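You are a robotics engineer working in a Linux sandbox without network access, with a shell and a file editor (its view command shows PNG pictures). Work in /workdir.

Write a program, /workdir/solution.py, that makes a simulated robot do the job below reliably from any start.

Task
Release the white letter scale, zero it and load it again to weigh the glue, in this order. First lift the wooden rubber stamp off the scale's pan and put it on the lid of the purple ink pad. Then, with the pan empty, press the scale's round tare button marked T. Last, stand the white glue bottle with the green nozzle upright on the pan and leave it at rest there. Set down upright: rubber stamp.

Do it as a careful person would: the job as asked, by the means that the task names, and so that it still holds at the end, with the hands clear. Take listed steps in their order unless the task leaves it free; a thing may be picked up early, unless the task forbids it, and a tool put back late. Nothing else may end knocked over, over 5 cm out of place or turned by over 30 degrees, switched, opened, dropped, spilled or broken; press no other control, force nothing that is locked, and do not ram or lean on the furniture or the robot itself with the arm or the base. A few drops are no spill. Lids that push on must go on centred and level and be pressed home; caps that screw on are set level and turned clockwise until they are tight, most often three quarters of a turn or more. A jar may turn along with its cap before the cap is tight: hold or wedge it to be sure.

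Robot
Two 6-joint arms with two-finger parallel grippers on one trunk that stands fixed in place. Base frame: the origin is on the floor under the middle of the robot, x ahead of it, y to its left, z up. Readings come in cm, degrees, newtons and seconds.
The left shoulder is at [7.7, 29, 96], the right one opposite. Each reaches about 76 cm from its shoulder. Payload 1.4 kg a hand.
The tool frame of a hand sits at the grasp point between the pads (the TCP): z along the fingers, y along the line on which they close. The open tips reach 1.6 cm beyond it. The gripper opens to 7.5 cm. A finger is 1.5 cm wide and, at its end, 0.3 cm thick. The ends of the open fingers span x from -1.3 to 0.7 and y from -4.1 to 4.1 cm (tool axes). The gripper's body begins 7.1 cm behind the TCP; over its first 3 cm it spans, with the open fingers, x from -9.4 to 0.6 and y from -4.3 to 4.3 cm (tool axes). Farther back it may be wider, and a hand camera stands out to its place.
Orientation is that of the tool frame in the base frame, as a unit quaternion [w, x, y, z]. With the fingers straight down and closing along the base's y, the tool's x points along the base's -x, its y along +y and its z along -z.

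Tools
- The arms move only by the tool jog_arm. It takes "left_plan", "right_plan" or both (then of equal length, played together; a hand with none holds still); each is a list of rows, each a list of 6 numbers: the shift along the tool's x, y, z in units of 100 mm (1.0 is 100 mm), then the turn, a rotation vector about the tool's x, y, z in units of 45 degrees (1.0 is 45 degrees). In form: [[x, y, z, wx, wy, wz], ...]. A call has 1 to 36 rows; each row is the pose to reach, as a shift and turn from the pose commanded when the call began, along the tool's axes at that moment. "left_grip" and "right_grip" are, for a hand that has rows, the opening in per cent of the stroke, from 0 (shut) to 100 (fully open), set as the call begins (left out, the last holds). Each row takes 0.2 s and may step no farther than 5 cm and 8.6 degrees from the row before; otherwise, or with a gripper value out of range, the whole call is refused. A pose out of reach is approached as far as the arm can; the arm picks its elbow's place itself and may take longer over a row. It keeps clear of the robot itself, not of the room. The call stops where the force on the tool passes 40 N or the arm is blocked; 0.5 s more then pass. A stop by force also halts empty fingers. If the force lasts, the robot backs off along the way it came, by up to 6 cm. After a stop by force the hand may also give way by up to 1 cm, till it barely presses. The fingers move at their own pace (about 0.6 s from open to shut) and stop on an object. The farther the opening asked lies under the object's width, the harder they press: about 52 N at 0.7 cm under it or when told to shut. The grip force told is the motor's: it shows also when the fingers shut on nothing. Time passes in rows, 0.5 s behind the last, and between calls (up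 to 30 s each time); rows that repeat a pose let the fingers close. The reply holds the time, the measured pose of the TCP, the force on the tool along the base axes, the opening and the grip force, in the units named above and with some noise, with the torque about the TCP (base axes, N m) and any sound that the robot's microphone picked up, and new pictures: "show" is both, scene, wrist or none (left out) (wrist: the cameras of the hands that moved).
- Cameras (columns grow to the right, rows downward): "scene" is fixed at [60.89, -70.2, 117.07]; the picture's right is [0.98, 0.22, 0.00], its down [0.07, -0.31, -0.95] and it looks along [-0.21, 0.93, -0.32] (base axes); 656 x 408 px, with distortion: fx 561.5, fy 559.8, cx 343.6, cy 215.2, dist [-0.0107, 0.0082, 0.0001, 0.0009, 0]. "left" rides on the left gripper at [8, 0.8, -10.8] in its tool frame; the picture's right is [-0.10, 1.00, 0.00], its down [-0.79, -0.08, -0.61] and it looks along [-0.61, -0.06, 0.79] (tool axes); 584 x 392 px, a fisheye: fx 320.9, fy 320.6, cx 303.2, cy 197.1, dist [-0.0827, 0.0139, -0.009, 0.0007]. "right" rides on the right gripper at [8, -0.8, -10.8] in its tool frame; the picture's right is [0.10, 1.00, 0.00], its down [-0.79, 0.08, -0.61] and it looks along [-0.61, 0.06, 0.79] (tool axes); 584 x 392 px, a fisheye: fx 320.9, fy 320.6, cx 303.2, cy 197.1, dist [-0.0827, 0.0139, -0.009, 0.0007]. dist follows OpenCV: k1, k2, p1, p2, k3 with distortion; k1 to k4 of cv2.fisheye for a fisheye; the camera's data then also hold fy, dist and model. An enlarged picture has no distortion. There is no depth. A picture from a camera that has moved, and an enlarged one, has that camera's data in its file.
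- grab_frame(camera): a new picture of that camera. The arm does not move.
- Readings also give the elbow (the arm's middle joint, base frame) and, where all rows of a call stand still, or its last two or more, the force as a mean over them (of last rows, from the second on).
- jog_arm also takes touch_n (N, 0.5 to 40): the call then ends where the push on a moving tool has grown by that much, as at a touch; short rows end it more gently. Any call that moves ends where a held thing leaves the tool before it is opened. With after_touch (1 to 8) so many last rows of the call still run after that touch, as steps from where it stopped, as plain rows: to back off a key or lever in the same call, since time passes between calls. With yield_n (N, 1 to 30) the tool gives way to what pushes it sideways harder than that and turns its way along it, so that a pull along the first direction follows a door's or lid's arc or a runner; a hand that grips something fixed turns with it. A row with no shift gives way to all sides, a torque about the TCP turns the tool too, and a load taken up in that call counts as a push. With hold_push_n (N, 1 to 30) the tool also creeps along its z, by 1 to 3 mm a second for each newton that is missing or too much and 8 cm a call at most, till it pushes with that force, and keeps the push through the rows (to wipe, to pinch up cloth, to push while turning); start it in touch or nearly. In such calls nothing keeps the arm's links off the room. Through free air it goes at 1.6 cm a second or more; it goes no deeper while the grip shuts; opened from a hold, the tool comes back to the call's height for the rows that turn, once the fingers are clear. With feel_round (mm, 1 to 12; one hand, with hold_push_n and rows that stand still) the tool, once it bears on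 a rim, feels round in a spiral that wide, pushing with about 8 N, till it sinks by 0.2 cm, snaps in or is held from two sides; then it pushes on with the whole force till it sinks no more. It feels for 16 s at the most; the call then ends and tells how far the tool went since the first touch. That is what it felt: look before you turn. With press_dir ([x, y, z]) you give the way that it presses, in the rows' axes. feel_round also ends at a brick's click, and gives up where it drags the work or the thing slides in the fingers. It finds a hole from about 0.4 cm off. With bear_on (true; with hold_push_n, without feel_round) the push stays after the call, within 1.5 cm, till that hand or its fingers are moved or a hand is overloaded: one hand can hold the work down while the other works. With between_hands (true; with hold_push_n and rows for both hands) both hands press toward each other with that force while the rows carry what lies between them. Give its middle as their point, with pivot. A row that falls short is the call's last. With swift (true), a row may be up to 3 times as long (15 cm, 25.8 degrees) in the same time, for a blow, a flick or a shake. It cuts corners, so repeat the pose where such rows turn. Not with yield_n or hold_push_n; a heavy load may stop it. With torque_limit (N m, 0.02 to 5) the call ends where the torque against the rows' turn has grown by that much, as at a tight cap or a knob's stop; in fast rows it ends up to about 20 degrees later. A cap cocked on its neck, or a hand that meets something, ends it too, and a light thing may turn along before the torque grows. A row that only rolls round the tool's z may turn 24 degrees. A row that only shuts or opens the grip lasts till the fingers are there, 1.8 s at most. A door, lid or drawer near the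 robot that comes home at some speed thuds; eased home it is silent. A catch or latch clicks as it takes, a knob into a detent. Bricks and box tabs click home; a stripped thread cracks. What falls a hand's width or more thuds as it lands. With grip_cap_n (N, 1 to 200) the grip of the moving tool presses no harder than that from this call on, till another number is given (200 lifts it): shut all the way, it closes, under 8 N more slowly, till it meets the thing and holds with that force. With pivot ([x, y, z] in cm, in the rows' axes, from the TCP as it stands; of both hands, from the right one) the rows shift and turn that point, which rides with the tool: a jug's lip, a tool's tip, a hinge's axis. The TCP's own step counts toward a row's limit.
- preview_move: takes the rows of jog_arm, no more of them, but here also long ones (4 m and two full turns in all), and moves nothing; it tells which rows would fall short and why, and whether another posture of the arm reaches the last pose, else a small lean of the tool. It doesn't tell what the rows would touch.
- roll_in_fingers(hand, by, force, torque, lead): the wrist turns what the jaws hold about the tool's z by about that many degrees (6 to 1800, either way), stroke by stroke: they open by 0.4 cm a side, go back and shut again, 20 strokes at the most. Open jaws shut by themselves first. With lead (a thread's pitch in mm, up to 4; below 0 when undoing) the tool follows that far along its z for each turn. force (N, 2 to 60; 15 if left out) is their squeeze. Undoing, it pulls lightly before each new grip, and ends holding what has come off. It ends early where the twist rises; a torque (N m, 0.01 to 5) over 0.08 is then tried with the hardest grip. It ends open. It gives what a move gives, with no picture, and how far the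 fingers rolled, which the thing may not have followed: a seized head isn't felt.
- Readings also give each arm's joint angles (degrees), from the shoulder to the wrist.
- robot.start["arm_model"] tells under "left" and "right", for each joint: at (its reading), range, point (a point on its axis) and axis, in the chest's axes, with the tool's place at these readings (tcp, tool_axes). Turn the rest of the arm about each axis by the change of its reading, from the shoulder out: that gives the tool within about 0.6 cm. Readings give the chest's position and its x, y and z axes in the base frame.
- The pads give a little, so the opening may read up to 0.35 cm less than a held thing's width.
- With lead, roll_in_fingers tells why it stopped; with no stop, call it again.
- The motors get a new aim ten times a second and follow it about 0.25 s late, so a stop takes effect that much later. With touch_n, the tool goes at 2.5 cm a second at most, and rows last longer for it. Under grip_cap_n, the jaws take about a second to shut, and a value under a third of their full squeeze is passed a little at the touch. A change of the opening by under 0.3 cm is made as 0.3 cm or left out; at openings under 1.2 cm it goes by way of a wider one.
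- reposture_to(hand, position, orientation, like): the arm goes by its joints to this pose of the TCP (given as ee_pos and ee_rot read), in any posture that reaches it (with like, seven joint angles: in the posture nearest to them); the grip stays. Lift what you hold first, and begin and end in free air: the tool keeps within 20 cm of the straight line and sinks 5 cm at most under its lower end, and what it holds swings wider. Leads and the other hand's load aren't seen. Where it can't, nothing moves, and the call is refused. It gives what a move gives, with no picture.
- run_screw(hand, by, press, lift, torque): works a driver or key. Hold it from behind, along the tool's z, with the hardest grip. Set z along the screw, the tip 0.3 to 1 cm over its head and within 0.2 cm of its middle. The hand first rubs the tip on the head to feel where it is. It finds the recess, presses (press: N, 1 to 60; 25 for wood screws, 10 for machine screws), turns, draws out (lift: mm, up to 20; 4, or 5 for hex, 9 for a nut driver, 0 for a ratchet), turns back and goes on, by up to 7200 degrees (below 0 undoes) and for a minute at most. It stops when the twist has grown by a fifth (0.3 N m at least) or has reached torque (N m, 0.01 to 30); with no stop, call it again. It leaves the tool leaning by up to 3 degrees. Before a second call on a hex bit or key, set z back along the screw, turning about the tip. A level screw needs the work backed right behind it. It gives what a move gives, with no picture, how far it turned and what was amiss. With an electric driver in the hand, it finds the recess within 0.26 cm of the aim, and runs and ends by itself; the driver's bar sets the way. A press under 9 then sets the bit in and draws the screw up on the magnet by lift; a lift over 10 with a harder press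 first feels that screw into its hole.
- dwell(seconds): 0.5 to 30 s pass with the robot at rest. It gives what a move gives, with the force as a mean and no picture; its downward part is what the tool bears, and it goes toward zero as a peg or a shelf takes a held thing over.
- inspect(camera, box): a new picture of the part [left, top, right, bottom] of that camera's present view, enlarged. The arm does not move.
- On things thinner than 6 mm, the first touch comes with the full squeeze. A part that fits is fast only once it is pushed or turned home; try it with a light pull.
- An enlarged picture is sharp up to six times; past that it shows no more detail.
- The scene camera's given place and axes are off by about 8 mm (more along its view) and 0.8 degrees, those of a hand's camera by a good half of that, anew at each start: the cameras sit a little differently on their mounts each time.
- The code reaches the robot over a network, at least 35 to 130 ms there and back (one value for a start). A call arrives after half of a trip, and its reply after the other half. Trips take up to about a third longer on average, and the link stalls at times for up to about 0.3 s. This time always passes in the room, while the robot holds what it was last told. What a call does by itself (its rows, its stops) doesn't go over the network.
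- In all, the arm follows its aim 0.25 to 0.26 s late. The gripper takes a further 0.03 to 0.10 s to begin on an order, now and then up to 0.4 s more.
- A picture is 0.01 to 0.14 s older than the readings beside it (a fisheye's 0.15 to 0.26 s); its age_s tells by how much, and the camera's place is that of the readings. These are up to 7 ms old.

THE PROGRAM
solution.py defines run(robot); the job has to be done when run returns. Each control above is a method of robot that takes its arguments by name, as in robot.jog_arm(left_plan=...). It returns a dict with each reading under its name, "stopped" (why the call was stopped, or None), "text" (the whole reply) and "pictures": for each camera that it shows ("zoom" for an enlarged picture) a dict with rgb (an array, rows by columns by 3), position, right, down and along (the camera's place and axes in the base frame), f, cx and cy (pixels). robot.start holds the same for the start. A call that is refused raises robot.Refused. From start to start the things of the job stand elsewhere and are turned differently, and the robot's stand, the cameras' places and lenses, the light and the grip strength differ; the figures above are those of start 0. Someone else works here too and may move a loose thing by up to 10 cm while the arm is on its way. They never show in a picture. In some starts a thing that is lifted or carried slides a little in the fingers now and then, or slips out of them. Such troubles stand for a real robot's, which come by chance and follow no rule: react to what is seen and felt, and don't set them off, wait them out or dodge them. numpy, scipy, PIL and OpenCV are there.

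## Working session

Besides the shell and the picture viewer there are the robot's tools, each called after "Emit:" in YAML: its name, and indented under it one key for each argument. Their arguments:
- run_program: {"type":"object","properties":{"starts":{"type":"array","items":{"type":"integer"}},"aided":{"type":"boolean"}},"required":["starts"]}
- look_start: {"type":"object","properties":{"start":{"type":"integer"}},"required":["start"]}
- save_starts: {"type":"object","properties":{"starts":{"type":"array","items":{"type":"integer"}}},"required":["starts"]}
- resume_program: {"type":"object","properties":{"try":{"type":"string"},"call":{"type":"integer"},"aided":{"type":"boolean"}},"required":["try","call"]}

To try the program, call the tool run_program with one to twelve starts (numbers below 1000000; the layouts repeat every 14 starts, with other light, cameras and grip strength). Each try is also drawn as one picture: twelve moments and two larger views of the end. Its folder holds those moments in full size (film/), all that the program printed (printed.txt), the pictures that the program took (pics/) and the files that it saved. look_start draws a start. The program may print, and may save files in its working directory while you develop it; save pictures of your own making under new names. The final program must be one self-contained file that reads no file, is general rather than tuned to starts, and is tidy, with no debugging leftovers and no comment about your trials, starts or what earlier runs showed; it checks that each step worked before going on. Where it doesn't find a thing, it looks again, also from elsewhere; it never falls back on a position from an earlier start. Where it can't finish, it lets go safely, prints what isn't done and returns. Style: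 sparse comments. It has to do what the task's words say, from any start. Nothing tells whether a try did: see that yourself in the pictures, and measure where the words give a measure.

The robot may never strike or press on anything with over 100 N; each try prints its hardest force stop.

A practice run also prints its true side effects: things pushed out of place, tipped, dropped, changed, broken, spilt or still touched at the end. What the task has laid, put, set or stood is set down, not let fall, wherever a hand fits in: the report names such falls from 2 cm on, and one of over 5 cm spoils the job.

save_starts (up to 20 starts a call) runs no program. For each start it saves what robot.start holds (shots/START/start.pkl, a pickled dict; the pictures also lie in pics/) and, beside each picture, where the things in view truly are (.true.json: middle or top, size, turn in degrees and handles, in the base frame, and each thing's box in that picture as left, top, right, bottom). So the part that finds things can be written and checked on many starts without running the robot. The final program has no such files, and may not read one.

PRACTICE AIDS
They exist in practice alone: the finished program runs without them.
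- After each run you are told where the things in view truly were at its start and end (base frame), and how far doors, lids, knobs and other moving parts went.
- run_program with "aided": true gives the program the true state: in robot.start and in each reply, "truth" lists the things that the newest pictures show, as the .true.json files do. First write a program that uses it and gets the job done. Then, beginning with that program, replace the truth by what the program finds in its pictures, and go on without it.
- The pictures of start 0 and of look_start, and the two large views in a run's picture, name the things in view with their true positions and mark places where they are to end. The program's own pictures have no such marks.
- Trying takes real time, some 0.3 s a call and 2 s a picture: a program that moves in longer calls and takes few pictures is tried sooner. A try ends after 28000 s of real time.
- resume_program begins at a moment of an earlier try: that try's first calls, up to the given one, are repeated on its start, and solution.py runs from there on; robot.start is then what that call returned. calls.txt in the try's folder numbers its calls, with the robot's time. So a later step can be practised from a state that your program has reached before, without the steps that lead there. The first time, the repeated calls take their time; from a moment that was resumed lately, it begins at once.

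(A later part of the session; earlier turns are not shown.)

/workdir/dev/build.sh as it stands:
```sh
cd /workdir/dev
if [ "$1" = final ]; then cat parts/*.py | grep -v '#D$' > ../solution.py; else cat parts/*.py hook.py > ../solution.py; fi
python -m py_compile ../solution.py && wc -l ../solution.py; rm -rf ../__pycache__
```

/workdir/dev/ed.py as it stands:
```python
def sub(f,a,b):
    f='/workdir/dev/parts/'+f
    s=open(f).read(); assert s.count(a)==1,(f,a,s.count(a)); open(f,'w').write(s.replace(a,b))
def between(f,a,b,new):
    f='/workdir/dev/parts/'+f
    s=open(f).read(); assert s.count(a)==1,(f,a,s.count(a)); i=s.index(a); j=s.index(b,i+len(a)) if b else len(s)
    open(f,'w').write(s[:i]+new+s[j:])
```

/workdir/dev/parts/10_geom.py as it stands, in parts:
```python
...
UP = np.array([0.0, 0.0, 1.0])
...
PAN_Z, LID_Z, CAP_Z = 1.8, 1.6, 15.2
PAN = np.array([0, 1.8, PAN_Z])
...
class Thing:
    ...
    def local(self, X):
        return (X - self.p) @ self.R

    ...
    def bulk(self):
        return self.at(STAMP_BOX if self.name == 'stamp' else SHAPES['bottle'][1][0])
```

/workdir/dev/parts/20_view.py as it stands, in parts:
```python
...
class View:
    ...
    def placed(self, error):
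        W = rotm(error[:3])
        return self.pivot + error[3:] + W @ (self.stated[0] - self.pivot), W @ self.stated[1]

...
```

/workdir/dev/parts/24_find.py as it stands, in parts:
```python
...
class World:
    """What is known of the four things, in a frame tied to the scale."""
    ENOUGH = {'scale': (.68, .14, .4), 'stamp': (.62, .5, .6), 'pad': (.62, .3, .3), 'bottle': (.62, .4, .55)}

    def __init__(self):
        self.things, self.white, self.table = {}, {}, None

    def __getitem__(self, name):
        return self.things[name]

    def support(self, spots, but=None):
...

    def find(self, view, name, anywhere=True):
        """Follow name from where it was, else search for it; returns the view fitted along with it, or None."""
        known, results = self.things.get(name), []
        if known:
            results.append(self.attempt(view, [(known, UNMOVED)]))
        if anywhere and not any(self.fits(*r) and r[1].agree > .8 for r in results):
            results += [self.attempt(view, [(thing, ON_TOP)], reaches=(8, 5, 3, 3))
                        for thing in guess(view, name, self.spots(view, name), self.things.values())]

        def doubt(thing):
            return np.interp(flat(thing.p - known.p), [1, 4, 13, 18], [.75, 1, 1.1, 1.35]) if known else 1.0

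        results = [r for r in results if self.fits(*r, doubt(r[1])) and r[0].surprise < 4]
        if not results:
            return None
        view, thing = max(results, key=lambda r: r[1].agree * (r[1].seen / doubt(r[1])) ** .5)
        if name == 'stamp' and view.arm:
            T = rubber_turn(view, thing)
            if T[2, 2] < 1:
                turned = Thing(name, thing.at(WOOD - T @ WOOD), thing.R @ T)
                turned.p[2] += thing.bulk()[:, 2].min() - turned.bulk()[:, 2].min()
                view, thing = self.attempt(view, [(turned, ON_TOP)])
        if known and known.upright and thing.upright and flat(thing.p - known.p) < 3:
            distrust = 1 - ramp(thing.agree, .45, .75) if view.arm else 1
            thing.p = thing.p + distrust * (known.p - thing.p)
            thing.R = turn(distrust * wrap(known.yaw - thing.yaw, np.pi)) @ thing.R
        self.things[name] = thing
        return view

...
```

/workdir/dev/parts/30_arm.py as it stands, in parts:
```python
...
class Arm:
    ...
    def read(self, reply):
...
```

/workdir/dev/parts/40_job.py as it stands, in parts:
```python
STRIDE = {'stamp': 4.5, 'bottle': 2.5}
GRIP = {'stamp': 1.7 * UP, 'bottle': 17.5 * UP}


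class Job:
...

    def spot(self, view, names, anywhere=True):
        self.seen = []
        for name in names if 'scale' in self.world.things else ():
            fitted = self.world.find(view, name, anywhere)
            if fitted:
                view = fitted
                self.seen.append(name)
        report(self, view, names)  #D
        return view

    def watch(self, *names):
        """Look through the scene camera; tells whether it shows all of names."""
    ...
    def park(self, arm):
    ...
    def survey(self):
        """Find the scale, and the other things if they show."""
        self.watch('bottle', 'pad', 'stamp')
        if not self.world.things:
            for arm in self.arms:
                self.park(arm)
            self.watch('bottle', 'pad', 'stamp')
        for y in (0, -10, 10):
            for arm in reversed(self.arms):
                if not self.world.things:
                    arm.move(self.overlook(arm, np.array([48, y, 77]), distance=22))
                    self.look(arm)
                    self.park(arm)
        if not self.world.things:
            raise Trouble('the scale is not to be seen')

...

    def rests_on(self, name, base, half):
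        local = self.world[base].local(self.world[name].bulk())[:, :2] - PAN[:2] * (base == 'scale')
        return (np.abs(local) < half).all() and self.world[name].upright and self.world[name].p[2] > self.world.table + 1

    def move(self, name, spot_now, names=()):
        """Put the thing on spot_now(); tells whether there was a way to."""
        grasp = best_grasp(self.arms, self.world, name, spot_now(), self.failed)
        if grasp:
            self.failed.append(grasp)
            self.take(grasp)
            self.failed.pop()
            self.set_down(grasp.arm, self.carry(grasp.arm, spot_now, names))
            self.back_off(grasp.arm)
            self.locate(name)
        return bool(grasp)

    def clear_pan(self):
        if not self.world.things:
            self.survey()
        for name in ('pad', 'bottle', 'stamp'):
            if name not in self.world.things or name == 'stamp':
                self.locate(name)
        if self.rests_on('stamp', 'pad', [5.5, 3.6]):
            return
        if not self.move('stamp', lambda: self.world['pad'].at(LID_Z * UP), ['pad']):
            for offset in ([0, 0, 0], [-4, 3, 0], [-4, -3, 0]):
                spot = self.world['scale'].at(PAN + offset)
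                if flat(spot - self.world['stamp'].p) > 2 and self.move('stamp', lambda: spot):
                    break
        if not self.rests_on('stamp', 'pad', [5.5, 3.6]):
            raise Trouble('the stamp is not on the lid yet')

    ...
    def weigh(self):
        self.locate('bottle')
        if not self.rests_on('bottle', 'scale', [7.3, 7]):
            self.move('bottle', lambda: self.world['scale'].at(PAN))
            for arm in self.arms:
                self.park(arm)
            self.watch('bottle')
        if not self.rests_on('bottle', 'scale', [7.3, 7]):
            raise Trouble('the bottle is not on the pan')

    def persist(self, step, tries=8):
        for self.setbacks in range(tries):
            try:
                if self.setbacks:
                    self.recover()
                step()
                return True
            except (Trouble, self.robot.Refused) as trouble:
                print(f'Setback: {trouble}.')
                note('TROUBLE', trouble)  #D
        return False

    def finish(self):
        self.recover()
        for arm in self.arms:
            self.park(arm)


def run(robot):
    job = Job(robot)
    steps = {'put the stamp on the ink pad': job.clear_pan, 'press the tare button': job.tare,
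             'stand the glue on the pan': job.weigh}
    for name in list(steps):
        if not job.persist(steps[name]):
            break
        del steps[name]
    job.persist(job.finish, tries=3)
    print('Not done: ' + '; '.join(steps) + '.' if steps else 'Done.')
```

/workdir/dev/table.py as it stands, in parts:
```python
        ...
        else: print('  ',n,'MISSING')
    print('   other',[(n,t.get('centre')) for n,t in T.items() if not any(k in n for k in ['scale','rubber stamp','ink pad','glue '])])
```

View /workdir/dev/a.png

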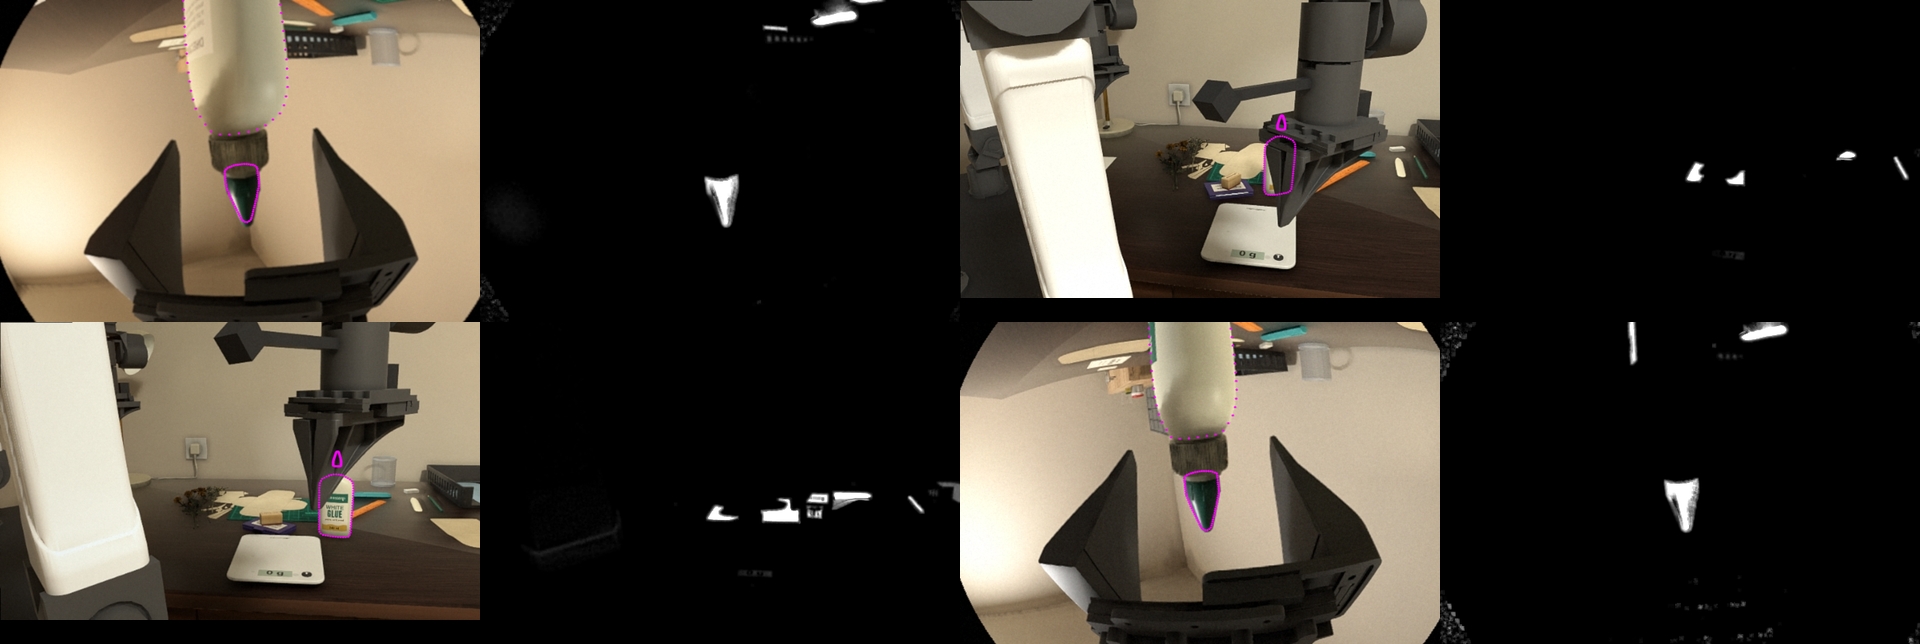

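```bash
cd /workdir/dev; export OMP_NUM_THREADS=1; python - <<'E'
from ed import *
sub('24_find.py',"'bottle': (.62, .4, .55)","'bottle': (.66, .32, .55)")
sub('24_find.py',"def find(self, view, name, anywhere=True):","def find(self, view, name):")
sub('24_find.py',"if anywhere and not any(","if not any(")
sub('40_job.py',"def spot(self, view, names, anywhere=True):","def spot(self, view, names):")
sub('40_job.py',"self.world.find(view, name, anywhere)","self.world.find(view, name)")
between('40_job.py',"    def rests_on(","    def move(",'''    def placed(self, name):
        """Whether the thing stands upright on the lid or the pan, as its place is."""
        base, middle, half = PLACE[name]
        thing = self.world[name]
        inside = np.abs(self.world[base].local(thing.bulk()) - middle)[:, :2] < half
        return inside.all() and thing.upright and thing.p[2] > self.world.table + 1

''')
sub('40_job.py',"GRIP = {'stamp': 1.7 * UP, 'bottle': 17.5 * UP}\n","GRIP = {'stamp': 1.7 * UP, 'bottle': 17.5 * UP}\nPLACE = {'stamp': ('pad', LID_Z * UP, [5.5, 3.6]), 'bottle': ('scale', PAN, [7.3, 7])}\n")
f='/workdir/dev/parts/40_job.py';s=open(f).read()
s=s.replace("self.rests_on('stamp', 'pad', [5.5, 3.6])","self.placed('stamp')").replace("self.rests_on('bottle', 'scale', [7.3, 7])","self.placed('bottle')")
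open(f,'w').write(s)
sub('40_job.py',"    def persist(self","""    def review(self):
        self.watch('bottle', 'pad', 'stamp')
        if not self.placed('stamp'):
            self.clear_pan()
        if not self.placed('bottle'):
            self.weigh()

    def persist(self""")
sub('40_job.py',"""            for arm in self.arms:
                self.park(arm)
            self.watch('bottle')
        if not""","""            self.finish()
        if not""")
sub('40_job.py',"'stand the glue on the pan': job.weigh}","'stand the glue on the pan': job.weigh, 'see that both have stayed in place': job.review}")
E
cat t8.py | head -30; python t8.py 2>&1 | tail -22 | cut -c1-200
```

```text
from off import *
import os
out=[]
for s in (map(int,sys.argv[1:]) if sys.argv[1:] else sorted(map(int,os.listdir('../shots')))):
    d=pickle.load(open(f'../shots/{s}/start.pkl','rb'));T=shot_truth(s);W=World();t0=time.time()
    v=W.register(scene_view(d['pictures']['scene']),'scene');line=[]
    if not v.placed_well: print(s,'NO SCALE');out.append(v.rgb);continue
    S=W['scale'];line.append(f"{(S.p-T['scale'].p).round(1)} {np.degrees(wrap(S.yaw-T['scale'].yaw)):.0f} a{S.agree:.2f}");bad=False
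    for n in('bottle','pad','stamp'):
        if not W.find(v,n): line.append(n+' MISSING');bad=True;continue
        e=np.linalg.norm(S.local(W[n].p)-T['scale'].local(T[n].p));a=np.degrees(wrap(W[n].yaw-S.yaw-T[n].yaw+T['scale'].yaw,np.pi))
        line.append(f"{n} {e:.1f} {a:.0f} a{W[n].agree:.2f}");bad|=e>1.5
    print(s,*line,f'{time.time()-t0:.1f}s','BAD'*int(bad),sep=' | ')
    if bad: out.append(draw(v,W.things.values()))
if out: mont(out[:6],'a.png',3,520)
0 | [0.1 0.7 0.5] 1 a0.95 | bottle 0.2 1 a0.88 | pad 0.3 -1 a0.99 | stamp 0.2 1 a0.91 | 1.6s | 
1 | [ 0.5  1.  -0.9] -0 a0.97 | bottle 0.2 2 a0.94 | pad 0.2 -1 a0.92 | stamp 0.0 -0 a0.90 | 1.6s | 
2 | [0.9 0.3 0.7] 0 a0.77 | bottle 0.2 0 a0.94 | pad 0.1 -0 a0.94 | stamp 0.1 2 a0.99 | 1.6s | 
3 | [ 1.6 -1.8  0. ] -0 a0.91 | bottle 0.1 4 a0.93 | pad 1.3 0 a0.95 | stamp 0.3 -1 a1.00 | 1.6s | 
4 | [-0.4  0.  -1. ] 0 a0.93 | bottle 0.4 -10 a0.86 | pad 0.3 -0 a0.92 | stamp 0.1 -1 a0.83 | 1.8s | 
5 | [ 1.1 -2.1  0.6] -1 a0.87 | bottle 0.5 10 a0.95 | pad 1.5 1 a0.85 | stamp 0.3 -1 a0.97 | 1.7s | BAD
6 | [ 3.1 -1.9  1. ] 0 a0.87 | bottle 0.2 4 a0.95 | pad 1.5 1 a0.94 | stamp 0.2 -2 a0.90 | 1.7s | 
7 | [ 1.3 -1.8  0. ] 0 a0.99 | bottle 0.2 1 a0.86 | pad 0.3 -0 a0.99 | stamp 0.1 -1 a1.00 | 1.5s | 
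8 | [-0.2  0.7 -1.3] 0 a0.93 | bottle 0.4 -8 a0.96 | pad 0.3 -0 a0.96 | stamp 0.2 8 a0.63 | 1.6s | 
9 | [-1.   0.9 -0.3] -0 a0.93 | bottle 0.1 1 a0.95 | pad 0.2 -1 a1.00 | stamp 0.2 0 a1.00 | 1.8s | 
10 | [ 0.4  0.3 -0.9] -0 a0.97 | bottle 0.2 -1 a0.96 | pad 0.6 -3 a0.97 | stamp 0.1 2 a0.99 | 2.0s | 
11 | [-0.2 -3.8 -2. ] -0 a0.91 | bottle 1.7 -11 a0.66 | pad 1.2 2 a0.62 | stamp 0.5 -2 a0.94 | 1.8s | BAD
12 | [ 0.   1.4 -0.2] -0 a0.77 | bottle 0.5 1 a0.94 | pad 0.1 -1 a0.92 | stamp 0.1 -2 a0.98 | 1.5s | 
13 | [-0.2 -0.6 -0.2] 0 a0.93 | bottle 0.4 -2 a0.96 | pad 0.2 1 a0.87 | stamp 0.3 -2 a0.87 | 1.6s | 
14 | [-0.1 -0.2  0.1] -0 a0.91 | bottle 0.6 0 a0.91 | pad 0.6 0 a0.90 | stamp 0.4 -1 a0.96 | 1.6s | 
15 | [ 0.  -0.3 -0.3] 1 a0.96 | bottle 0.8 -0 a0.91 | pad 0.4 -2 a0.86 | stamp 0.5 2 a0.99 | 1.6s | 
16 | [-1.1  0.2 -1.4] 0 a0.92 | bottle 1.1 -9 a0.91 | pad 0.7 -0 a1.00 | stamp 0.4 0 a0.98 | 1.5s | 
17 | [-0.4 -2.  -0.1] -1 a0.88 | bottle 0.4 1 a0.85 | pad 1.7 -1 a0.93 | stamp 0.7 -0 a0.99 | 1.4s | BAD
18 | [0.4 0.6 0.8] -1 a0.88 | bottle 0.3 1 a0.85 | pad MISSING | stamp 0.2 -4 a0.73 | 1.5s | BAD
19 | [-0.5 -0.8 -0.8] 1 a0.98 | bottle 0.1 -1 a0.94 | pad 0.4 -0 a1.00 | stamp 0.2 -1 a1.00 | 1.4s | 
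```

```bash
cd /workdir/dev; python - <<'E'
from ed import *
sub('24_find.py',"'bottle': (.66, .32, .55)","'bottle': (.62, .32, .55)")
E
sh build.sh; cat > w4.py <<'E'
import sys,glob,re
for f in sorted(sum([glob.glob(f'/workdir/runs/{a}*/notes.txt') for a in sys.argv[1:]],[])):
    L=open(f).read().splitlines();o=[]
    for l in L:
        if re.search('TROUBLE|STOP|tight|LYING|HEARD (?!click)',l): o.append(l[:110])
        m=re.search(r'held \[([^\]]*)\]',l)
        if m and max(abs(float(x)) for x in m.group(1).split())>.4: o.append(l[:80])
    print(f.split('/')[3],'unseen',sum('held unseen' in l for l in L),*o,sep='\n   ' if o else ' ')
E
```

```text
1443 ../solution.py
```

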